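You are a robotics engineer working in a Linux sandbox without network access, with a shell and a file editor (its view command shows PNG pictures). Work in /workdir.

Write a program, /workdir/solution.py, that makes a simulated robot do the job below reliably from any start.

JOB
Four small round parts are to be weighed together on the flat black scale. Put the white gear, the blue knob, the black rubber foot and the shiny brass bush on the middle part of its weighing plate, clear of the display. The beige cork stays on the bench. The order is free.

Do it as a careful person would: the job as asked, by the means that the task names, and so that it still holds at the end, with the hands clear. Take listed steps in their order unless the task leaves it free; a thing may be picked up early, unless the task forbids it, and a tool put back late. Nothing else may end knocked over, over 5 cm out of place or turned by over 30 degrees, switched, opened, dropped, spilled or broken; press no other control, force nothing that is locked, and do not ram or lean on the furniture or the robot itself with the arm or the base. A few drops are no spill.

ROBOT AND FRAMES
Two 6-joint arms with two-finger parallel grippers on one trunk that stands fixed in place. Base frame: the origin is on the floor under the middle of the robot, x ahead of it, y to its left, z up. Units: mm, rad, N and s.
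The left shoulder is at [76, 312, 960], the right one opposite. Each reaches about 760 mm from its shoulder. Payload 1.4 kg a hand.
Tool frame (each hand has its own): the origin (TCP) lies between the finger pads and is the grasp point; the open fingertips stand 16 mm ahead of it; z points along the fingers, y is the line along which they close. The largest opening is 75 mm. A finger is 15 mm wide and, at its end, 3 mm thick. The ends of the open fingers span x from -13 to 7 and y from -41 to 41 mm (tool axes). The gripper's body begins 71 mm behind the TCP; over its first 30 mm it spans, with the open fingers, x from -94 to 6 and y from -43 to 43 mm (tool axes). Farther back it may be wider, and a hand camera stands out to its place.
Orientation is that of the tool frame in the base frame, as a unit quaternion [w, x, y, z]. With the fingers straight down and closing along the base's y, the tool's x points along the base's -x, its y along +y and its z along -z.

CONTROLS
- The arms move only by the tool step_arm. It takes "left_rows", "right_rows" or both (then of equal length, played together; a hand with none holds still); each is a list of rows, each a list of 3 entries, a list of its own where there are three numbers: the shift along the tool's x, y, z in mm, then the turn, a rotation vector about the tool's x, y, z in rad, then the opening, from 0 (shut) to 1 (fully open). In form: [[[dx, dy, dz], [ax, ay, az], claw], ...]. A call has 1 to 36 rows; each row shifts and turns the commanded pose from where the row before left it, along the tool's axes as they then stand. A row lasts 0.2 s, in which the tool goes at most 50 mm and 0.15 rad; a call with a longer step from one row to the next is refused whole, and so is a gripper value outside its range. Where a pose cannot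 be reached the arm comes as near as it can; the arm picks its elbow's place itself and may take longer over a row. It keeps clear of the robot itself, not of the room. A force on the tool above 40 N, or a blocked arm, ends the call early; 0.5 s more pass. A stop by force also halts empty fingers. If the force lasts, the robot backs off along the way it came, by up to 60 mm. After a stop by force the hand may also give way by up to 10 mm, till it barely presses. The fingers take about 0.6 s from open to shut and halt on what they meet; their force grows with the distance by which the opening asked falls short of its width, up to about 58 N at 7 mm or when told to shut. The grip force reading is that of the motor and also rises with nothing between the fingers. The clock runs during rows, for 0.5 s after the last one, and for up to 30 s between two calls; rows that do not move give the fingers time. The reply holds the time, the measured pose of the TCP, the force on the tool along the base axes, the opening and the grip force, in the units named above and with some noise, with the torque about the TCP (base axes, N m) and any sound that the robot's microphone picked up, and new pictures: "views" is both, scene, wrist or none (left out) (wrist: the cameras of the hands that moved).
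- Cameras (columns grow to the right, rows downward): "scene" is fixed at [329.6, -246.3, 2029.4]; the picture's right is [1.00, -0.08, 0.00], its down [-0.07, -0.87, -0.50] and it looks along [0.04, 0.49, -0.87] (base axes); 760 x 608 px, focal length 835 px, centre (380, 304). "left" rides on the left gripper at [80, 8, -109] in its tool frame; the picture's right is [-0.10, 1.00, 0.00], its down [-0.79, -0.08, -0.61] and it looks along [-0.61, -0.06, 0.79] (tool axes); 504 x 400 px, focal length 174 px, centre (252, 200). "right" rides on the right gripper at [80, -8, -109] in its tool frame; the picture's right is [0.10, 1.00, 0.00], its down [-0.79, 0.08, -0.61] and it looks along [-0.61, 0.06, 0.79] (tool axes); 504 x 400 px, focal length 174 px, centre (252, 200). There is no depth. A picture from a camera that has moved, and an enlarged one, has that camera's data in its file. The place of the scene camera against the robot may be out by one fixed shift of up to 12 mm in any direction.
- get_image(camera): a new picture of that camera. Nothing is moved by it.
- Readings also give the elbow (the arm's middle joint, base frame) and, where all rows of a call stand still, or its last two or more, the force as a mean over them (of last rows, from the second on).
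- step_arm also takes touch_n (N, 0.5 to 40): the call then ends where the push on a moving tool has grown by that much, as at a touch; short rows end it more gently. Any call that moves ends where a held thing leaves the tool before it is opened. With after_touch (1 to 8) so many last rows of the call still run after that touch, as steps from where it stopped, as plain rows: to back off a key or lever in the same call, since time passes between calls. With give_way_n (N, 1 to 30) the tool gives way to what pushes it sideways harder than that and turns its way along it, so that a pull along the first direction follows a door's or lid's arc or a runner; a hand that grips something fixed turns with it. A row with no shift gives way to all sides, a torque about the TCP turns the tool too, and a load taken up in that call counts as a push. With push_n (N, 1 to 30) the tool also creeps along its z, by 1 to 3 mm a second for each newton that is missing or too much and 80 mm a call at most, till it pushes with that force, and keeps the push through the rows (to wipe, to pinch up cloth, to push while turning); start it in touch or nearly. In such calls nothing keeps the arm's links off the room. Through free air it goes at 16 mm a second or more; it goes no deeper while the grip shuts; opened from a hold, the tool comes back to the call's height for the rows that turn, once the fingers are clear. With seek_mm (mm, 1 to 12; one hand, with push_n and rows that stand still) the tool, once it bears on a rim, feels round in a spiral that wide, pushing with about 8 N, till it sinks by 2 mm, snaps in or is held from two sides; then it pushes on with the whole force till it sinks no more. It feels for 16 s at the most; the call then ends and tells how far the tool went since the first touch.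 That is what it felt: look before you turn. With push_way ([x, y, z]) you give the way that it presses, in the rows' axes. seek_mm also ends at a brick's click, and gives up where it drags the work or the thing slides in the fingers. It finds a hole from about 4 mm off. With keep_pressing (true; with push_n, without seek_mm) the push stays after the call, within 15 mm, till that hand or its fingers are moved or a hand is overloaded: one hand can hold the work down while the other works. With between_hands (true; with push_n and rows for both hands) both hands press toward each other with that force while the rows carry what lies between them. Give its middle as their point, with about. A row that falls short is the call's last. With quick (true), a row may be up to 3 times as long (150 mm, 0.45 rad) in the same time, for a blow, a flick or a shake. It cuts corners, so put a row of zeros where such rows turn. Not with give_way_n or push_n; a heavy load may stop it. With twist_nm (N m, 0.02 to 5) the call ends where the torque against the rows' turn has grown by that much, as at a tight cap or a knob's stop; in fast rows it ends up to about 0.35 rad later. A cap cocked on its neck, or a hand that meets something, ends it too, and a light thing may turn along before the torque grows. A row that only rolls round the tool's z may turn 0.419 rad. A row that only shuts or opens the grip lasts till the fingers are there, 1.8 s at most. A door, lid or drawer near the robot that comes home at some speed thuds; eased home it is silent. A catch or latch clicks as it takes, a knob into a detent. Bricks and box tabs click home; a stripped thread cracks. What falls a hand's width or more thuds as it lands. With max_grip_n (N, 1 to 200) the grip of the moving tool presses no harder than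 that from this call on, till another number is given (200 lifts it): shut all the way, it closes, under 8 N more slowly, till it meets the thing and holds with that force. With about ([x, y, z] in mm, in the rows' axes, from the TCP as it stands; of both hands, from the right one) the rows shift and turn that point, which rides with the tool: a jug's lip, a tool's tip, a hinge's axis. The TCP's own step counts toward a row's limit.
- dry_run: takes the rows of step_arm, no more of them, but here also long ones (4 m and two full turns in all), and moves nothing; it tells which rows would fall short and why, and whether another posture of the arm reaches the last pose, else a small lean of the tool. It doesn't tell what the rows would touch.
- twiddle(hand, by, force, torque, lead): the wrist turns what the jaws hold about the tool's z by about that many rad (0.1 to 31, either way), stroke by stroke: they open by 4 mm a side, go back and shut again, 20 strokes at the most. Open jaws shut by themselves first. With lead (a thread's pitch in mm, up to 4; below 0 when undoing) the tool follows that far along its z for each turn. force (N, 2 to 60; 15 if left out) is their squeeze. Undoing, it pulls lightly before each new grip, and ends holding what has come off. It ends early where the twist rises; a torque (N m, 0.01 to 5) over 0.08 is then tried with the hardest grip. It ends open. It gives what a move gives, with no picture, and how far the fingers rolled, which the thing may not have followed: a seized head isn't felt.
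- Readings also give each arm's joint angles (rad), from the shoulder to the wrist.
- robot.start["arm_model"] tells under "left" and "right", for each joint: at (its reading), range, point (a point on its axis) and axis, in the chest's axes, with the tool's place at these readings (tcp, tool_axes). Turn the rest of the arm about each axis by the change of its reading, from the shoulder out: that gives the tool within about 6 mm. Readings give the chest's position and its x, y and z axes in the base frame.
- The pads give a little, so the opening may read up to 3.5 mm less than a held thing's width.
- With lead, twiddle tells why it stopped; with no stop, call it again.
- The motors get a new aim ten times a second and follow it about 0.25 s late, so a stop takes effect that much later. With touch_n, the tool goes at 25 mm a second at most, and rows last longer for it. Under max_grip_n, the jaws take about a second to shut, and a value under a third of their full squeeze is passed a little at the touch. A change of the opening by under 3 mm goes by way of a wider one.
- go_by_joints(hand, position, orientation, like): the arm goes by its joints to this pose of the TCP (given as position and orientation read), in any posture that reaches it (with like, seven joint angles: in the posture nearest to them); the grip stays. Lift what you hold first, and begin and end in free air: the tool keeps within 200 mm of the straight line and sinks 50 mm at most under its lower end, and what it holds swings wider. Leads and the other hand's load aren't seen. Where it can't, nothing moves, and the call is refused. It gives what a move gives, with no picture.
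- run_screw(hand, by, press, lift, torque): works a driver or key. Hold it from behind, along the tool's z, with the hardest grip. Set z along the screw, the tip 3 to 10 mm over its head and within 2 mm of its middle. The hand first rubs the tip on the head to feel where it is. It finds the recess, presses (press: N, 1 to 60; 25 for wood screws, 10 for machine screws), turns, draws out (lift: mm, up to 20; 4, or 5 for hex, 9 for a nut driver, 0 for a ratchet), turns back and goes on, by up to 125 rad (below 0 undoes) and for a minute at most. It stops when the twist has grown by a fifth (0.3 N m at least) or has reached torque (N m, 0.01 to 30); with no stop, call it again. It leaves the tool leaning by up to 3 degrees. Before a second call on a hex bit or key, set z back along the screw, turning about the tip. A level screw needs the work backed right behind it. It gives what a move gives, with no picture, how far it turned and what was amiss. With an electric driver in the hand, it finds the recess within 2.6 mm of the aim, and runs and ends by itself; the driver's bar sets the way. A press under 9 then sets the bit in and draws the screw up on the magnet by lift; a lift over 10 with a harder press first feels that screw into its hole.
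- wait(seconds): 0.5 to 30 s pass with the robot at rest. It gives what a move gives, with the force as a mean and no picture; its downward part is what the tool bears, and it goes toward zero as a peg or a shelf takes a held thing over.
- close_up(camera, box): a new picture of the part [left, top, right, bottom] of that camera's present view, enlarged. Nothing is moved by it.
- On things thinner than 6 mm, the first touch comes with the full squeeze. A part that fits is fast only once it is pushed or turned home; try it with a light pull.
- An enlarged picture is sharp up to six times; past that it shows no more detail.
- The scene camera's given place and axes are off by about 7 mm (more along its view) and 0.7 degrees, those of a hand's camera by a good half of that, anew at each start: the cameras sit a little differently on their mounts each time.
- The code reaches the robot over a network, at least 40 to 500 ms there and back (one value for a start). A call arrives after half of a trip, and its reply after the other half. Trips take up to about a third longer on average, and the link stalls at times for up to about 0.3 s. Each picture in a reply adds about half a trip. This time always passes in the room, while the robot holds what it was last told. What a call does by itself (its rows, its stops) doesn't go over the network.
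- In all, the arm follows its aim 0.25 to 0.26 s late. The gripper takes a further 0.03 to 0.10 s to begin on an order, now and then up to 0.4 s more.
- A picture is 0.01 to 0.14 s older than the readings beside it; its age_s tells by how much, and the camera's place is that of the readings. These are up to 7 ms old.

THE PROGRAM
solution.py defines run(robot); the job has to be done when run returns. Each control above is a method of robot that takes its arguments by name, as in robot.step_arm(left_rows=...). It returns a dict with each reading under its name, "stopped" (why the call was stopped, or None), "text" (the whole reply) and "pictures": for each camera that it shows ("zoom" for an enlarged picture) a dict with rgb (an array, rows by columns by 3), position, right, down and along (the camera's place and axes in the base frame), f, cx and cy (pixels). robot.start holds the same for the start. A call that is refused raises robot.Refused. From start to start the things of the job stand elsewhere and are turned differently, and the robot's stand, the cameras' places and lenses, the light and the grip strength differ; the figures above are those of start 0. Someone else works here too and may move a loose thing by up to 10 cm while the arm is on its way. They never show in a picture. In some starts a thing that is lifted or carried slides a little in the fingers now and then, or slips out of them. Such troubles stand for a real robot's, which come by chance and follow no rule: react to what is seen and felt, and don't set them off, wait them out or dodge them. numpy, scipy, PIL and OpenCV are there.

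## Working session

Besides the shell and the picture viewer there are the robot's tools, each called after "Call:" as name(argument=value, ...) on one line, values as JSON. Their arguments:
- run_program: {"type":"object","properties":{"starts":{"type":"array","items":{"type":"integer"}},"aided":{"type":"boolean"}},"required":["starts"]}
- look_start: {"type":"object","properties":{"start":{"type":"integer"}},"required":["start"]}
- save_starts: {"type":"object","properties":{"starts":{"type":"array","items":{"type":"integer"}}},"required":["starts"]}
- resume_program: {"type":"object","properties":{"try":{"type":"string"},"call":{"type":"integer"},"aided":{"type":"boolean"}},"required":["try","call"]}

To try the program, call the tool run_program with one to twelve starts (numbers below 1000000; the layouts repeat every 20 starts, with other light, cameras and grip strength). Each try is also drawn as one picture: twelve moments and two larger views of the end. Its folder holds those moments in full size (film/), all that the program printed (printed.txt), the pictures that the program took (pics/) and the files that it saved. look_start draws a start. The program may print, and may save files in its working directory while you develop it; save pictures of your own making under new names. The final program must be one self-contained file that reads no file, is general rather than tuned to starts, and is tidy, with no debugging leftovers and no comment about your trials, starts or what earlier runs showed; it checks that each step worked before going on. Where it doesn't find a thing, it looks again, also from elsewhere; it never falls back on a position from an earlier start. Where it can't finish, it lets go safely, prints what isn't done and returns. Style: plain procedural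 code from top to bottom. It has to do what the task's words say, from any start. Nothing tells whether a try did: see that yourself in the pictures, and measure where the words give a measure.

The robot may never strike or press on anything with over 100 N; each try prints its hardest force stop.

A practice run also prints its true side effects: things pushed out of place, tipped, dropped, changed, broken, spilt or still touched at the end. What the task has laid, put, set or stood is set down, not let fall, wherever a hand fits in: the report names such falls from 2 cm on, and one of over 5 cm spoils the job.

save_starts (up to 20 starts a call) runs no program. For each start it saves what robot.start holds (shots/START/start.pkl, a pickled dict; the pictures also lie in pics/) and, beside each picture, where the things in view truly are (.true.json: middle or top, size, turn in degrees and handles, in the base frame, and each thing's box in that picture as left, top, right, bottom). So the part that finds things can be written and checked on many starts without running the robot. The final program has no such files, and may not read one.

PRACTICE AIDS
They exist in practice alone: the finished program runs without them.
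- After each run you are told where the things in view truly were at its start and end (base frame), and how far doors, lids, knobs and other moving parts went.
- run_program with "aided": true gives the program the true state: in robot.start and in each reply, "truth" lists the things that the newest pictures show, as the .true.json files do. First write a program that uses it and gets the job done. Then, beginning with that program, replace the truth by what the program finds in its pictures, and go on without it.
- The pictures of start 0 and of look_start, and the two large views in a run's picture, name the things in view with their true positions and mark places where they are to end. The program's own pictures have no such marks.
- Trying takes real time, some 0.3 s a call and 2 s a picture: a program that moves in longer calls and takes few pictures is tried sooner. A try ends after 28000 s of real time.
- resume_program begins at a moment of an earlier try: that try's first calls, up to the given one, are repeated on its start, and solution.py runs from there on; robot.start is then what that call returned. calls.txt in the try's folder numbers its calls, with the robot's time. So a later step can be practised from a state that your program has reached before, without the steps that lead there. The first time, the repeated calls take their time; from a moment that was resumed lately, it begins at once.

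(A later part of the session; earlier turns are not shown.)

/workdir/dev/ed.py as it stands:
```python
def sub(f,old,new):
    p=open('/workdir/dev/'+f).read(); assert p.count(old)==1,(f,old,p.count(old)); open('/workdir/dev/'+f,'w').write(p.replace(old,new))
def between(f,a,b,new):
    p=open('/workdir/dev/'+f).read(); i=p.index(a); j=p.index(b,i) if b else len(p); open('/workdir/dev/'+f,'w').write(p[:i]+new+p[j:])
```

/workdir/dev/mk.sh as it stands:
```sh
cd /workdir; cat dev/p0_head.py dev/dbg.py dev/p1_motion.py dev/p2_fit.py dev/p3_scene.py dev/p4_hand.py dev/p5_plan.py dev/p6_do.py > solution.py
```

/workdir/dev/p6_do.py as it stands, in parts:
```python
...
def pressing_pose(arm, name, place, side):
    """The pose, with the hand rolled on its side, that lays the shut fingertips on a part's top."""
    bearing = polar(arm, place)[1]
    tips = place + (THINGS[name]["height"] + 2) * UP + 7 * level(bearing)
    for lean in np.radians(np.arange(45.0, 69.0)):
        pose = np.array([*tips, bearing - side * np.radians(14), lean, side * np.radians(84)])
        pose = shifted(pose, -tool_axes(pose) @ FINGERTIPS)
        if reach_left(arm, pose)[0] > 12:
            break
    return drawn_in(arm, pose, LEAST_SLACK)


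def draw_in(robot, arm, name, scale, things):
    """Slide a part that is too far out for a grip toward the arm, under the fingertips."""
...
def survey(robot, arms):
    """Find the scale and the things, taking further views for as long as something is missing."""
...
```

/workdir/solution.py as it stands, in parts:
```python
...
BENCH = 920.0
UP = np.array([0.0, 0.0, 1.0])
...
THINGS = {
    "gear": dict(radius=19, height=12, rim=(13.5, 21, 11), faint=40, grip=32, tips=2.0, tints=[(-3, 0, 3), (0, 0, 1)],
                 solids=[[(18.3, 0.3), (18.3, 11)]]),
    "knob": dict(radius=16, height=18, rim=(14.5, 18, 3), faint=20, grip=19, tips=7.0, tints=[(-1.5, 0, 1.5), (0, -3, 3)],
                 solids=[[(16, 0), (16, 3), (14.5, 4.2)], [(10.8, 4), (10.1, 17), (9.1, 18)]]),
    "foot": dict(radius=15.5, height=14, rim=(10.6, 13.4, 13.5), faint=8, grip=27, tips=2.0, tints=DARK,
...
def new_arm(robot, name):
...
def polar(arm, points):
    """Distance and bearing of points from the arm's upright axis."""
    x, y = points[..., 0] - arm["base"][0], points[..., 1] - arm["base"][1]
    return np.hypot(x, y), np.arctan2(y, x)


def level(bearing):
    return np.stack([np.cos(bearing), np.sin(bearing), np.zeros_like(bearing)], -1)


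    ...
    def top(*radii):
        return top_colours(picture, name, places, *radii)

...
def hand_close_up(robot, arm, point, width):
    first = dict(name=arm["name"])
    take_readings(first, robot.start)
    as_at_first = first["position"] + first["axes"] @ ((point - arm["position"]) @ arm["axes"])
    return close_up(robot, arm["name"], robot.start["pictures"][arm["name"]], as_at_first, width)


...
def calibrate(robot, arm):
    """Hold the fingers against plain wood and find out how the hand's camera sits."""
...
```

```bash
cd /workdir && for s in 80 82 85 93 94; do echo "== $s"; grep "^draw" -B2 -A5 runs/016_start$s/log.txt | grep -o "^draw.*\|^look.*\|'knob': array([^)]*)" ; grep "84\. *\]" runs/016_start$s/trace.txt | tail -12 | cut -d' ' -f1,4- | sed 's/w [-0-9.]* //'; done; echo; grep "84\. *\]" runs/016_start97/trace.txt | tail -10 | cut -d' ' -f1,4-
```

```text
== 80
'knob': array([664., 489., 920.])
draw knob -1 0.0 15.0 42.879925420296445
look knob 0.99 [665.2 517.2 943. ] [-4.7  1.5 -7.5]
look knob 0.97 [663.9 514.3 943.1] [-1.2 -2.9  0.1]
look knob 0.96 [662.5 511.9 942.7] [-1.4 -2.4 -0.5]
'knob': array([619., 467., 920.])
228.2 cmd [657.  512.9 974.6] [ 33.5  44.8 -84. ] miss [-1.4 -1.5 10.1] F [0.1, 0.1, 0.7] slack 36 
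229.8 cmd [658.  512.5 971.1] [ 33.5  44.8 -84. ] miss [-1.5 -1.  10.7] F [-1.2, -0.7, 2.1] slack 37 
231.5 cmd [658.9 512.1 967.6] [ 33.5  44.8 -84. ] miss [-1.7 -0.7 10.5] F [-1.0, -0.9, 1.3] slack 37 
233.2 cmd [659.4 511.7 964.1] [ 33.5  44.8 -84. ] miss [-1.2  0.  12.5] F [-0.8, -0.3, 2.6] slack 38 
234.8 cmd [659.4 511.1 960.6] [ 33.5  44.8 -84. ] miss [ 0.3  1.  10.7] F [2.7, 2.3, 2.0] slack 40 
236.5 cmd [658.7 510.4 957.1] [ 33.5  44.8 -84. ] miss [ 3.8  3.  11.4] F [5.7, 2.5, 2.6] slack 42 
238.2 cmd [657.7 509.4 953.6] [ 33.5  44.8 -84. ] miss [ 5.4  4.1 14.2] F [4.8, 2.4, 2.2] slack 44 
239.9 cmd [656.7 508.4 950.1] [ 33.5  44.8 -84. ] miss [ 6.6  5.  17.4] F [5.5, 2.9, 3.1] slack 47 
241.9 cmd [643.1 504.1 954.5] [ 33.5  44.8 -84. ] miss [ 7.7  3.8 13. ] F [6.0, 2.9, 2.0] slack 58 
244.0 cmd [629.4 499.9 954.5] [ 33.5  44.8 -84. ] miss [ 7.7  2.7 12.3] F [5.9, 2.5, 2.0] slack 72 
246.1 cmd [615.8 495.6 953.8] [ 33.5  44.8 -84. ] miss [ 8.2  2.4 12.7] F [5.3, 2.2, 2.0] slack 85 
248.8 cmd [ 615.8  495.6 1015. ] [ 33.5  44.8 -84. ] miss [-1.  -1.1 -7.3] F [-1.0, -0.3, -2.5] slack 58 
== 82
'knob': array([772., 191., 920.])
draw knob -1 0.0 15.0 130.39392695941024
look knob 0.98 [774.  193.  930.6] [4.6 2.6 2.7]
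look knob 0.97 [772.3 196.6 930.7] [-1.7  3.6  0.1]
look knob 0.95 [771.9 198.4 930.7] [-0.4  1.8  0. ]
'knob': array([642., 210., 920.])
252.2 cmd [766.3 201.6 954. ] [  5.7  57.3 -84. ] miss [-1.6 -2.7  7.2] F [-8.0, 1.1, 0.0] slack 12 
254.0 cmd [766.5 201.6 950.5] [  5.7  57.3 -84. ] miss [ 0.1 -2.8  9.5] F [-0.2, 0.1, 1.2] slack 13 
255.8 cmd [765.8 201.7 947. ] [  5.7  57.3 -84. ] miss [ 2.6 -2.9 12.7] F [4.1, -1.6, 2.3] slack 14 
257.5 cmd [764.8 201.8 943.5] [  5.7  57.3 -84. ] miss [ 6.1 -3.2 16.2] F [8.0, -1.6, 2.0] slack 16 
260.1 cmd [746.4 204.6 946.7] [  5.7  57.3 -84. ] miss [ 7.4 -4.  13.7] F [10.1, -2.1, 1.6] slack 34 
262.5 cmd [728.  207.4 947.4] [  5.7  57.3 -84. ] miss [ 6.7 -3.4 12.3] F [8.1, -0.2, 1.5] slack 51 
264.9 cmd [709.5 210.3 946.7] [  5.7  57.3 -84. ] miss [ 7.6 -4.3 12.4] F [-0.6, -0.3, 0.7] slack 69 
267.2 cmd [691.1 213.1 946.1] [  5.7  57.3 -84. ] miss [ 7.5 -3.8 13. ] F [5.3, -1.3, 0.2] slack 88 
269.6 cmd [672.7 215.9 946.1] [  5.7  57.3 -84. ] miss [ 8.5 -4.3 12.5] F [5.7, -1.0, 0.9] slack 105 
272.0 cmd [654.3 218.7 945.6] [  5.7  57.3 -84. ] miss [ 7.1 -3.5 12.8] F [4.6, -2.2, 1.8] slack 123 
274.4 cmd [635.9 221.5 945.4] [  5.7  57.3 -84. ] miss [ 8.7 -3.3 12.9] F [4.3, -1.4, 1.0] slack 141 
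277.1 cmd [ 635.9  221.5 1015. ] [  5.7  57.3 -84. ] miss [ -1.1  -1.8 -13.2] F [0.1, -0.1, -2.5] slack 113 
== 85
'knob': array([720., 426., 920.])
draw knob -1 0.0 15.0 82.03662102596763
look knob 0.99 [713.9 440.9 913.2] [ 3.6  9.4 -7.4]
look knob 0.99 [713.5 436.5 915.3] [-0.3 -4.4  2. ]
look knob 0.98 [714.8 432.4 915.7] [ 1.3 -4.1  0.4]
'knob': array([640., 404., 920.])
214.5 cmd [704.9 432.1 945.6] [ 25.8  44.4 -84. ] miss [-0.4  3.6  8.6] F [0.1, 0.8, 0.9] slack 22 
216.2 cmd [705.9 431.1 942.1] [ 25.8  44.4 -84. ] miss [-0.4  4.2 11.5] F [-1.1, 0.0, 1.4] slack 23 
217.8 cmd [706.9 430.1 938.6] [ 25.8  44.4 -84. ] miss [-0.4  5.5 11.9] F [-0.3, 0.8, 2.2] slack 23 
219.4 cmd [707.9 429.1 935.1] [ 25.8  44.4 -84. ] miss [ 0.7  3.8 12.2] F [0.4, 0.8, 1.7] slack 23 
221.0 cmd [708.8 428.5 931.6] [ 25.8  44.4 -84. ] miss [ 1.2  4.3 15.4] F [0.4, 1.5, 2.1] slack 24 
222.6 cmd [709.  427.9 928.1] [ 25.8  44.4 -84. ] miss [ 3.6  4.  18.1] F [1.2, 1.2, 2.5] slack 25 
224.8 cmd [692.8 424.9 933.2] [ 25.8  44.4 -84. ] miss [ 9.2  4.7 11.9] F [6.3, 2.1, 2.7] slack 39 
227.1 cmd [676.7 421.8 932.1] [ 25.8  44.4 -84. ] miss [ 9.9  3.7 12.8] F [7.7, 2.3, 2.4] slack 55 
229.3 cmd [660.6 418.7 931.9] [ 25.8  44.4 -84. ] miss [ 9.9  3.8 12.7] F [5.5, 1.3, 1.1] slack 70 
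231.5 cmd [644.5 415.6 931.6] [ 25.8  44.4 -84. ] miss [10.5  3.6 12.8] F [6.6, 1.3, 2.5] slack 86 
233.8 cmd [628.4 412.5 931.4] [ 25.8  44.4 -84. ] miss [10.8  3.2 13.2] F [4.1, 0.7, 1.8] slack 101 
236.6 cmd [ 628.4  412.5 1015. ] [ 25.8  44.4 -84. ] miss [ 1.9  1.4 -6.2] F [-1.8, 0.4, -2.6] slack 65 
== 93
'knob': array([429., 877., 920.])
draw knob -1 0.0 15.0 94.70946393342626
look knob 0.98 [418.3 902.4 942.2] [-2.4  8.7  3.3]
look knob 0.97 [414.8 899.  943.3] [-3.4 -3.4  1.1]
look knob 0.97 [415.2 897.7 942. ] [ 0.3 -1.3 -1.3]
'knob': array([378., 793., 920.])
224.8 cmd [411.7 893.8 966.5] [ 73.4  52.6 -84. ] miss [-0.5 -1.5  6.6] F [-1.7, -2.0, 0.5] slack 15 
226.4 cmd [412.2 893.9 963. ] [ 73.4  52.6 -84. ] miss [-0.2 -1.1 10.2] F [0.5, 0.0, 1.8] slack 16 
228.0 cmd [412.4 893.8 959.5] [ 73.4  52.6 -84. ] miss [ 1.8  1.3 11.1] F [0.2, 0.7, 1.0] slack 17 
229.6 cmd [411.4 892.8 956. ] [ 73.4  52.6 -84. ] miss [ 3.2  3.8 14.2] F [3.9, 6.5, 2.6] slack 19 
231.2 cmd [410.4 891.8 952.5] [ 73.4  52.6 -84. ] miss [ 4.9  6.3 17.6] F [3.5, 6.9, 2.5] slack 22 
233.6 cmd [400.2 875.8 957.1] [ 73.4  52.6 -84. ] miss [ 4.5  5.8 12.8] F [2.8, 4.4, 1.7] slack 38 
235.8 cmd [390.  859.8 956.9] [ 73.4  52.6 -84. ] miss [ 5.1  6.  12.7] F [3.5, 6.9, 2.4] slack 57 
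238.0 cmd [379.8 843.9 956.6] [ 73.4  52.6 -84. ] miss [ 6.   6.9 12.8] F [3.7, 5.3, 3.1] slack 74 
240.2 cmd [369.6 827.9 956.4] [ 73.4  52.6 -84. ] miss [ 5.1  6.4 13. ] F [2.8, 5.4, 0.9] slack 92 
242.4 cmd [359.4 812.  956.4] [ 73.4  52.6 -84. ] miss [ 5.2  5.  12.4] F [1.3, -0.4, 1.1] slack 110 
244.8 cmd [ 359.4  812.  1015. ] [ 73.4  52.6 -84. ] miss [  0.9  -1.3 -12.2] F [0.3, 0.6, -2.4] slack 85 
288.7 cmd [362.4 813.  984. ] [57.2 48.7  0. ] miss [  0.2  -1.3 -10.1] F [1.9, 2.6, -1.4] slack 41 
== 94
'knob': array([828., 283., 920.])
draw knob -1 0.0 11.58580602057998 160.0
look knob 0.98 [830.6 300.6 909.9] [10.7  3.1 -5.4]
look knob 0.97 [833.3 304.3 911.7] [2.7 3.7 1.8]
look knob 0.95 [832.8 307.2 912.2] [-0.5  2.9  0.4]
'knob': array([672., 290., 920.])
248.7 cmd [814.2 308.4 926.8] [ 14.3  67.6 -84. ] miss [ 0.8 -3.2 12.7] F [-8.1, -0.8, 2.0] slack 4 
250.3 cmd [814.  309.  923.3] [ 14.3  67.6 -84. ] miss [ 1.3 -3.5 16.3] F [-0.4, -0.3, 2.2] slack 5 
253.0 cmd [796.3 309.4 926.6] [ 14.3  67.6 -84. ] miss [ 4.7 -3.6 12.6] F [8.4, -0.6, 0.5] slack 22 
255.3 cmd [778.5 309.8 926.2] [ 14.3  67.6 -84. ] miss [ 5.  -4.1 12.8] F [6.3, 0.3, 1.0] slack 39 
257.6 cmd [760.7 310.2 926. ] [ 14.3  67.6 -84. ] miss [ 5.1 -3.3 12.6] F [6.7, -1.2, 0.4] slack 57 
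259.8 cmd [743.  310.6 925.6] [ 14.3  67.6 -84. ] miss [ 5.6 -3.4 12.9] F [7.0, 0.7, 0.6] slack 75 
262.1 cmd [725.2 311.  925.5] [ 14.3  67.6 -84. ] miss [ 5.5 -3.5 12.8] F [6.4, -0.8, 0.1] slack 92 
264.4 cmd [707.4 311.4 925.3] [ 14.3  67.6 -84. ] miss [ 6.5 -3.1 12.5] F [5.4, 0.4, 0.3] slack 110 
266.7 cmd [689.6 311.8 924.8] [ 14.3  67.6 -84. ] miss [ 6.2 -3.4 12.9] F [4.3, -0.6, -0.4] slack 127 
268.9 cmd [671.9 312.2 924.7] [ 14.3  67.6 -84. ] miss [ 6.  -2.9 12.9] F [5.1, -0.6, -0.6] slack 145 
271.2 cmd [654.1 312.6 924.6] [ 14.3  67.6 -84. ] miss [ 5.8 -2.7 12.6] F [4.0, -1.1, 0.5] slack 163 
274.1 cmd [ 654.1  312.6 1015. ] [ 14.3  67.6 -84. ] miss [  0.1  -2.5 -11.2] F [-0.6, -1.0, -2.5] slack 136 

412.8 cmd [727.2 320.9 949.8] [ 15.7  44.4 -84. ] miss [-3.1 -2.4  9. ] w 0.1 F [-0.5, 0.2, 2.6] slack 12 
414.5 cmd [727.7 320.9 946.3] [ 15.7  44.4 -84. ] miss [-3.  -2.2  8.9] w 0.1 F [0.7, -0.7, 2.2] slack 13 
416.2 cmd [727.9 320.9 942.8] [ 15.7  44.4 -84. ] miss [-1.3 -2.  10.6] w 0.1 F [1.0, 0.3, 2.1] slack 14 
418.0 cmd [727.1 320.8 939.3] [ 15.7  44.4 -84. ] miss [ 3.2 -2.1 13.8] w 0.1 F [5.6, 1.2, 2.8] slack 16 
419.7 cmd [726.1 320.8 935.8] [ 15.7  44.4 -84. ] miss [ 6.5 -1.9 15.8] w 0.1 F [5.6, 0.8, 3.2] slack 18 
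422.0 cmd [708.5 320.2 938.6] [ 15.7  44.4 -84. ] miss [ 8.  -1.9 12.8] w 0.1 F [8.4, 0.1, 1.6] slack 33 
424.3 cmd [690.9 319.6 938.4] [ 15.7  44.4 -84. ] miss [ 7.9 -2.2 13. ] w 0.1 F [6.2, -0.3, 2.1] slack 50 
426.6 cmd [673.3 319.  938.4] [ 15.7  44.4 -84. ] miss [ 8.2 -2.6 13.1] w 0.1 F [7.9, -0.6, 2.3] slack 67 
428.9 cmd [655.7 318.3 938.5] [ 15.7  44.4 -84. ] miss [ 7.8 -2.5 12.8] w 0.1 F [6.5, 1.2, 1.5] slack 83 
431.9 cmd [ 655.7  318.3 1015. ] [ 15.7  44.4 -84. ] miss [ -1.6  -2.7 -11.2] w 0.1 F [-1.7, -1.3, -3.0] slack 51 
```

```bash
cd /workdir && python3 - <<'E'
import sys; sys.path.insert(0,'dev')
from ed import *
sub('p6_do.py','''that lays the shut fingertips on a part's top."""''','''that hooks the shut fingertips over a part's top."""''')
sub('p6_do.py','* UP + 7 * level(bearing)','* UP + (top_radius + 3) * level(bearing)')
sub('p6_do.py','''    bearing = polar(arm, place)[1]
    tips =''','''    bearing = polar(arm, place)[1]
    top_radius = THINGS[name]["solids"][-1][-1][0]
    tips =''')
E
sh dev/mk.sh; cat >> solution.py <<'E'

def run(robot):
    arms = [new_arm(robot, name) for name in ("left", "right")]
    scale, things = survey(robot, arms)
    arm = min(arms, key=lambda a: polar(a, things['knob'])[0])
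    calibrate(robot, arm)
    r0 = polar(arm, things['knob'])[0]
    draw_in(robot, arm, 'knob', scale, things)
    z = arm['position'][2] - arm['offset'][2] - BENCH
    hand_close_up(robot, arm, arm['position'], 90)
    scale, things = survey(robot, arms)
    print('r', r0, '->', polar(arm, things['knob'])[0], 'z', z)
E
```

```text
(no output)
```

Call:
run_program(starts=[97,80,82,85,93,94,9,12,16,19], aided=true)

```text
start 97: the program ran to its end; ended at 73 s after 36 calls; force stops 0; side effects: none; picture: runs/017_start97/film.png
truly, at the start (base frame, mm): nylon gear middle [494.0, 390.0, 926.0], turned -77.0 degrees; bench scale pan top [678.0, 163.0, 938.0], turned -90.0 degrees; brass bush middle [467.0, 21.0, 929.0], turned -126.0 degrees; control knob middle [706.0, 318.0, 929.0], turned 130.0 degrees; rubber foot middle [604.0, 312.0, 927.0], turned 28.0 degrees; printer door middle [286.0, 743.0, 1170.0], turned to 0.0 degrees (shut 0.0, open 115.0); printer start button middle [410.0, 746.0, 967.0], slid to -0.0 (shut 0.0, open 3.0); build plate middle [280.0, 951.0, 1018.0], slid to -0.0 (shut 0.0, open 200.0); filament printer middle [319.0, 940.0, 1171.0], turned 0.0 degrees
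truly, at the end (base frame, mm): nylon gear middle [494.0, 390.0, 926.0], turned -77.0 degrees; bench scale pan top [678.0, 163.0, 938.0], turned -90.0 degrees; brass bush middle [467.0, 21.0, 929.0], turned -126.0 degrees; control knob middle [649.0, 313.0, 929.0], turned 131.0 degrees; rubber foot middle [604.0, 312.0, 927.0], turned 28.0 degrees; bench scale tare button middle [574.0, 108.0, 939.0], slid to -0.0 (shut 0.0, open 2.0); bench scale middle [660.0, 163.0, 929.0], turned -90.0 degrees
truly, parts that move: printer door turns from 0 (shut) to 115 (open) degrees: 0 at the start, 0 to 0 on the way, 0 at the end; printer start button slides from 0 (shut) to 3 (open) mm: -0 at the start, -0 to -0 on the way, -0 at the end; build plate slides from 0 (shut) to 200 (open) mm: -0 at the start, -0 to -0 on the way, -0 at the end; bench scale tare button slides from 0 (shut) to 2 (open) mm: -0 at the start, -0 to -0 on the way, -0 at the end
r 638.4512510756009 -> 580.3447251418763 z 25.370927870727883

start 80: the program ran to its end; ended at 63 s after 31 calls; force stops 0; side effects: none; picture: runs/017_start80/film.png
truly, at the start (base frame, mm): nylon gear middle [510.0, 442.0, 926.0], turned 119.0 degrees; bench scale pan top [578.0, 277.0, 938.0], turned -90.0 degrees; brass bush middle [343.0, 137.0, 929.0], turned 43.0 degrees; control knob middle [667.0, 499.0, 929.0], turned -158.0 degrees; rubber foot middle [372.0, 228.0, 927.0], turned 135.0 degrees; printer start button middle [310.0, 746.0, 967.0], slid to -0.0 (shut 0.0, open 3.0); printer door middle [186.0, 743.0, 1170.0], turned to 0.0 degrees (shut 0.0, open 115.0); bench scale tare button middle [474.0, 222.0, 939.0], slid to -0.0 (shut 0.0, open 2.0); printer heater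 dial middle [50.0, 741.0, 956.0], turned to 0.0 degrees (shut 0.0, open 90.0); bench scale middle [560.0, 277.0, 929.0], turned -90.0 degrees
truly, at the end (base frame, mm): nylon gear middle [510.0, 442.0, 926.0], turned 119.0 degrees; bench scale pan top [578.0, 277.0, 938.0], turned -90.0 degrees; brass bush middle [343.0, 137.0, 929.0], turned 43.0 degrees; control knob middle [622.0, 481.0, 929.0], turned -156.0 degrees; rubber foot middle [372.0, 228.0, 927.0], turned 135.0 degrees; bench scale tare button middle [474.0, 222.0, 939.0], slid to -0.0 (shut 0.0, open 2.0); bench scale middle [560.0, 277.0, 929.0], turned -90.0 degrees; cork stopper middle [600.0, 97.0, 931.0], turned -90.0 degrees
truly, parts that move: printer start button slides from 0 (shut) to 3 (open) mm: -0 at the start, -0 to -0 on the way, -0 at the end; printer door turns from 0 (shut) to 115 (open) degrees: 0 at the start, 0 to 0 on the way, 0 at the end; bench scale tare button slides from 0 (shut) to 2 (open) mm: -0 at the start, -0 to -0 on the way, -0 at the end; printer heater dial turns from 0 (shut) to 90 (open) degrees: 0 at the start, 0 to 0 on the way, 0 at the end
r 632.8799254202964 -> 584.2781871677223 z 17.763348715130746

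start 82: the program ran to its end; ended at 77 s after 36 calls; force stops 0; side effects: none; picture: runs/017_start82/film.png
truly, at the start (base frame, mm): nylon gear middle [492.0, 127.0, 926.0], turned -8.0 degrees; bench scale pan top [578.0, -7.0, 938.0], turned -90.0 degrees; brass bush middle [343.0, -165.0, 929.0], turned 135.0 degrees; control knob middle [768.0, 194.0, 929.0], turned 73.0 degrees; rubber foot middle [384.0, 138.0, 927.0], turned 16.0 degrees; bench scale tare button middle [474.0, -62.0, 939.0], slid to -0.0 (shut 0.0, open 2.0); bench scale middle [560.0, -7.0, 929.0], turned -90.0 degrees
truly, at the end (base frame, mm): nylon gear middle [492.0, 127.0, 926.0], turned -8.0 degrees; bench scale pan top [578.0, -7.0, 938.0], turned -90.0 degrees; brass bush middle [343.0, -165.0, 929.0], turned 135.0 degrees; control knob middle [642.0, 214.0, 929.0], turned 72.0 degrees; rubber foot middle [384.0, 138.0, 927.0], turned 16.0 degrees; bench scale tare button middle [474.0, -62.0, 939.0], slid to -0.0 (shut 0.0, open 2.0); cork stopper middle [600.0, -187.0, 931.0], turned -90.0 degrees; bench scale middle [560.0, -7.0, 929.0], turned -90.0 degrees
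truly, parts that move: bench scale tare button slides from 0 (shut) to 2 (open) mm: -0 at the start, -0 to -0 on the way, -0 at the end
r 720.3939269594102 -> 592.8188677834065 z 27.316189569004223

start 85: the program ran to its end; ended at 68 s after 34 calls; force stops 0; side effects: none; picture: runs/017_start85/film.png
truly, at the start (base frame, mm): nylon gear middle [561.0, 431.0, 926.0], turned -30.0 degrees; bench scale pan top [578.0, 284.0, 938.0], turned -90.0 degrees; brass bush middle [366.0, 122.0, 929.0], turned 153.0 degrees; control knob middle [713.0, 432.0, 929.0], turned -63.0 degrees; rubber foot middle [511.0, 423.0, 927.0], turned 91.0 degrees; printer heater dial middle [50.0, 741.0, 956.0], turned to 0.0 degrees (shut 0.0, open 90.0); printer door middle [186.0, 743.0, 1170.0], turned to 0.0 degrees (shut 0.0, open 115.0); printer start button middle [310.0, 746.0, 967.0], slid to -0.0 (shut 0.0, open 3.0); build plate middle [180.0, 951.0, 1018.0], slid to -0.0 (shut 0.0, open 200.0); filament printer middle [219.0, 940.0, 1171.0], turned 0.0 degrees
truly, at the end (base frame, mm): nylon gear middle [561.0, 431.0, 926.0], turned -30.0 degrees; bench scale pan top [578.0, 284.0, 938.0], turned -90.0 degrees; brass bush middle [366.0, 122.0, 929.0], turned 153.0 degrees; control knob middle [629.0, 411.0, 929.0], turned -63.0 degrees; rubber foot middle [511.0, 423.0, 927.0], turned 91.0 degrees; bench scale tare button middle [474.0, 229.0, 939.0], slid to -0.0 (shut 0.0, open 2.0); bench scale middle [560.0, 284.0, 929.0], turned -90.0 degrees; cork stopper middle [600.0, 104.0, 931.0], turned -90.0 degrees
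truly, parts that move: printer heater dial turns from 0 (shut) to 90 (open) degrees: 0 at the start, 0 to 0 on the way, 0 at the end; printer door turns from 0 (shut) to 115 (open) degrees: 0 at the start, 0 to 0 on the way, 0 at the end; printer start button slides from 0 (shut) to 3 (open) mm: -0 at the start, -0 to -0 on the way, -0 at the end; build plate slides from 0 (shut) to 200 (open) mm: -0 at the start, -0 to -0 on the way, -0 at the end; bench scale tare button slides from 0 (shut) to 2 (open) mm: -0 at the start, -0 to -0 on the way, -0 at the end
r 672.0366210259676 -> 586.4138640925878 z 26.270396305478585

start 93: the program ran to its end; ended at 76 s after 37 calls; force stops 0; side effects: none; picture: runs/017_start93/film.png
truly, at the start (base frame, mm): nylon gear middle [292.0, 643.0, 926.0], turned -37.0 degrees; bench scale pan top [511.0, 589.0, 938.0], turned -45.0 degrees; brass bush middle [432.0, 339.0, 929.0], turned -53.0 degrees; control knob middle [426.0, 881.0, 929.0], turned 91.0 degrees; rubber foot middle [296.0, 535.0, 927.0], turned -149.0 degrees; printer start button middle [-96.0, 817.0, 967.0], slid to -0.0 (shut 0.0, open 3.0); printer heater dial middle [-276.0, 630.0, 956.0], turned to 0.0 degrees (shut 0.0, open 90.0); bench scale tare button middle [477.0, 477.0, 939.0], slid to -0.0 (shut 0.0, open 2.0); bench scale middle [499.0, 576.0, 929.0], turned -45.0 degrees; printer door middle [-182.0, 728.0, 1170.0], turned to 0.0 degrees (shut 0.0, open 115.0)
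truly, at the end (base frame, mm): nylon gear middle [292.0, 643.0, 926.0], turned -37.0 degrees; bench scale pan top [511.0, 589.0, 938.0], turned -45.0 degrees; brass bush middle [432.0, 339.0, 929.0], turned -53.0 degrees; control knob middle [375.0, 800.0, 929.0], turned 92.0 degrees; rubber foot middle [296.0, 535.0, 927.0], turned -149.0 degrees; bench scale tare button middle [477.0, 477.0, 939.0], slid to -0.0 (shut 0.0, open 2.0); bench scale middle [499.0, 576.0, 929.0], turned -45.0 degrees
truly, parts that move: printer start button slides from 0 (shut) to 3 (open) mm: -0 at the start, -0 to -0 on the way, -0 at the end; printer heater dial turns from 0 (shut) to 90 (open) degrees: 0 at the start, 0 to 0 on the way, 0 at the end; bench scale tare button slides from 0 (shut) to 2 (open) mm: -0 at the start, -0 to -0 on the way, -0 at the end; printer door turns from 0 (shut) to 115 (open) degrees: 0 at the start, 0 to 0 on the way, 0 at the end
r 685.2486045224755 -> 588.6930014871928 z 26.100142098299216

start 94: the program ran to its end; ended at 80 s after 38 calls; force stops 0; side effects: none; picture: runs/017_start94/film.png
truly, at the start (base frame, mm): nylon gear middle [558.0, 303.0, 926.0], turned 36.0 degrees; bench scale pan top [678.0, -10.0, 938.0], turned -90.0 degrees; brass bush middle [518.0, -100.0, 929.0], turned 148.0 degrees; control knob middle [820.0, 299.0, 929.0], turned 3.0 degrees; rubber foot middle [446.0, -19.0, 927.0], turned 123.0 degrees; bench scale tare button middle [574.0, -65.0, 939.0], slid to -0.0 (shut 0.0, open 2.0); cork stopper middle [700.0, -190.0, 931.0], turned -90.0 degrees
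truly, at the end (base frame, mm): nylon gear middle [558.0, 303.0, 926.0], turned 36.0 degrees; bench scale pan top [678.0, -10.0, 938.0], turned -90.0 degrees; brass bush middle [518.0, -100.0, 929.0], turned 148.0 degrees; control knob middle [693.0, 373.0, 929.0], turned 2.0 degrees; rubber foot middle [446.0, -19.0, 927.0], turned 123.0 degrees; bench scale tare button middle [574.0, -65.0, 939.0], slid to -0.0 (shut 0.0, open 2.0)
truly, parts that move: bench scale tare button slides from 0 (shut) to 2 (open) mm: -0 at the start, -0 to -0 on the way, -0 at the end
r 768.285897306465 -> 641.7354750985799 z 27.49366486795998

start 9: the program ran to its end; ended at 65 s after 33 calls; force stops 0; side effects: none; picture: runs/017_start9/film.png
truly, at the start (base frame, mm): nylon gear middle [513.0, 208.0, 926.0], turned -80.0 degrees; bench scale pan top [578.0, -15.0, 938.0], turned -90.0 degrees; brass bush middle [451.0, -156.0, 929.0], turned -7.0 degrees; control knob middle [725.0, 229.0, 929.0], turned 100.0 degrees; rubber foot middle [412.0, 24.0, 927.0], turned 109.0 degrees; printer start button middle [310.0, 646.0, 967.0], slid to -0.0 (shut 0.0, open 3.0); printer door middle [186.0, 643.0, 1170.0], turned to 0.0 degrees (shut 0.0, open 115.0); bench scale tare button middle [474.0, -70.0, 939.0], slid to -0.0 (shut 0.0, open 2.0); bench scale middle [560.0, -15.0, 929.0], turned -90.0 degrees
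truly, at the end (base frame, mm): nylon gear middle [513.0, 208.0, 926.0], turned -80.0 degrees; bench scale pan top [578.0, -15.0, 938.0], turned -90.0 degrees; brass bush middle [451.0, -156.0, 929.0], turned -7.0 degrees; control knob middle [652.0, 234.0, 929.0], turned 100.0 degrees; rubber foot middle [412.0, 24.0, 927.0], turned 109.0 degrees; bench scale tare button middle [474.0, -70.0, 939.0], slid to -0.0 (shut 0.0, open 2.0); printer start button middle [310.0, 646.0, 967.0], slid to -0.0 (shut 0.0, open 3.0); printer door middle [186.0, 643.0, 1170.0], turned to 0.0 degrees (shut 0.0, open 115.0); cork stopper middle [600.0, -195.0, 931.0], turned -90.0 degrees; bench scale middle [560.0, -15.0, 929.0], turned -90.0 degrees
truly, parts that move: printer start button slides from 0 (shut) to 3 (open) mm: -0 at the start, -0 to -0 on the way, -0 at the end; printer door turns from 0 (shut) to 115 (open) degrees: 0 at the start, 0 to 0 on the way, 0 at the end; bench scale tare button slides from 0 (shut) to 2 (open) mm: -0 at the start, -0 to -0 on the way, -0 at the end
r 657.8436060341394 -> 584.794331367875 z 30.411089381121997

start 12: the program ran to its end; ended at 72 s after 33 calls; force stops 0; side effects: none; picture: runs/017_start12/film.png
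truly, at the start (base frame, mm): nylon gear middle [409.0, 452.0, 926.0], turned 33.0 degrees; bench scale pan top [578.0, 190.0, 938.0], turned -90.0 degrees; brass bush middle [340.0, 129.0, 929.0], turned 125.0 degrees; control knob middle [689.0, 494.0, 929.0], turned 17.0 degrees; rubber foot middle [519.0, 331.0, 927.0], turned 49.0 degrees; printer door middle [186.0, 843.0, 1170.0], turned to 0.0 degrees (shut 0.0, open 115.0); printer start button middle [310.0, 846.0, 967.0], slid to -0.0 (shut 0.0, open 3.0)
truly, at the end (base frame, mm): nylon gear middle [409.0, 452.0, 926.0], turned 33.0 degrees; bench scale pan top [578.0, 190.0, 938.0], turned -90.0 degrees; brass bush middle [340.0, 129.0, 929.0], turned 125.0 degrees; control knob middle [615.0, 465.0, 929.0], turned 18.0 degrees; rubber foot middle [519.0, 331.0, 927.0], turned 49.0 degrees; bench scale tare button middle [474.0, 135.0, 939.0], slid to -0.0 (shut 0.0, open 2.0); bench scale middle [560.0, 190.0, 929.0], turned -90.0 degrees
truly, parts that move: printer door turns from 0 (shut) to 115 (open) degrees: 0 at the start, 0 to 0 on the way, 0 at the end; printer start button slides from 0 (shut) to 3 (open) mm: -0 at the start, -0 to -0 on the way, -0 at the end; bench scale tare button slides from 0 (shut) to 2 (open) mm: -0 at the start, -0 to -0 on the way, -0 at the end
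r 667.2948523703745 -> 588.621117528075 z 28.302358491940254

start 16: the program ran to its end; ended at 69 s after 35 calls; force stops 0; side effects: none; picture: runs/017_start16/film.png
truly, at the start (base frame, mm): nylon gear middle [620.0, 431.0, 926.0], turned -3.0 degrees; bench scale pan top [613.0, 130.0, 938.0], turned -90.0 degrees; brass bush middle [440.0, 39.0, 929.0], turned 69.0 degrees; control knob middle [782.0, 322.0, 929.0], turned 96.0 degrees; rubber foot middle [366.0, 338.0, 927.0], turned -57.0 degrees; bench scale tare button middle [509.0, 75.0, 939.0], slid to -0.0 (shut 0.0, open 2.0); bench scale middle [595.0, 130.0, 929.0], turned -90.0 degrees; printer start button middle [310.0, 646.0, 967.0], slid to -0.0 (shut 0.0, open 3.0); printer door middle [186.0, 643.0, 1170.0], turned to 0.0 degrees (shut 0.0, open 115.0); printer heater dial middle [50.0, 641.0, 956.0], turned to 0.0 degrees (shut 0.0, open 90.0)
truly, at the end (base frame, mm): nylon gear middle [620.0, 431.0, 926.0], turned -3.0 degrees; bench scale pan top [613.0, 130.0, 938.0], turned -90.0 degrees; brass bush middle [440.0, 39.0, 929.0], turned 69.0 degrees; control knob middle [668.0, 318.0, 929.0], turned 95.0 degrees; rubber foot middle [366.0, 338.0, 927.0], turned -57.0 degrees; printer start button middle [310.0, 646.0, 967.0], slid to -0.0 (shut 0.0, open 3.0); bench scale tare button middle [509.0, 75.0, 939.0], slid to -0.0 (shut 0.0, open 2.0); printer door middle [186.0, 643.0, 1170.0], turned to 0.0 degrees (shut 0.0, open 115.0); printer heater dial middle [50.0, 641.0, 956.0], turned to 0.0 degrees (shut 0.0, open 90.0); bench scale middle [595.0, 130.0, 929.0], turned -90.0 degrees
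truly, parts that move: bench scale tare button slides from 0 (shut) to 2 (open) mm: -0 at the start, -0 to -0 on the way, -0 at the end; printer start button slides from 0 (shut) to 3 (open) mm: -0 at the start, -0 to -0 on the way, -0 at the end; printer door turns from 0 (shut) to 115 (open) degrees: 0 at the start, 0 to 0 on the way, 0 at the end; printer heater dial turns from 0 (shut) to 90 (open) degrees: 0 at the start, 0 to 0 on the way, 0 at the end
r 713.1598768859617 -> 600.1026662163733 z 26.311615980038482

start 19: the program ran to its end; ended at 64 s after 33 calls; force stops 0; side effects: none; picture: runs/017_start19/film.png
truly, at the start (base frame, mm): nylon gear middle [528.0, 281.0, 926.0], turned 104.0 degrees; bench scale pan top [578.0, -53.0, 938.0], turned -90.0 degrees; brass bush middle [369.0, -94.0, 929.0], turned -27.0 degrees; control knob middle [742.0, 234.0, 929.0], turned -37.0 degrees; rubber foot middle [394.0, 181.0, 927.0], turned 66.0 degrees; bench scale tare button middle [474.0, -108.0, 939.0], slid to -0.0 (shut 0.0, open 2.0); bench scale middle [560.0, -53.0, 929.0], turned -90.0 degrees; cork stopper middle [600.0, -233.0, 931.0], turned -90.0 degrees
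truly, at the end (base frame, mm): nylon gear middle [528.0, 281.0, 926.0], turned 104.0 degrees; bench scale pan top [578.0, -53.0, 938.0], turned -90.0 degrees; brass bush middle [369.0, -94.0, 929.0], turned -27.0 degrees; control knob middle [642.0, 241.0, 929.0], turned -36.0 degrees; rubber foot middle [394.0, 181.0, 927.0], turned 66.0 degrees; bench scale tare button middle [474.0, -108.0, 939.0], slid to -0.0 (shut 0.0, open 2.0); cork stopper middle [600.0, -233.0, 931.0], turned -90.0 degrees; bench scale middle [560.0, -53.0, 929.0], turned -90.0 degrees
truly, parts that move: bench scale tare button slides from 0 (shut) to 2 (open) mm: -0 at the start, -0 to -0 on the way, -0 at the end
r 688.8654513038086 -> 586.5526489583011 z 24.794902956917895
```

```bash
cd /workdir && sed -i 's/(top_radius + 3)/(top_radius + 2)/' dev/p6_do.py && sh dev/mk.sh && python3 -c "
import ast;ast.parse(open('solution.py').read())"
```

```text
(no output)
```

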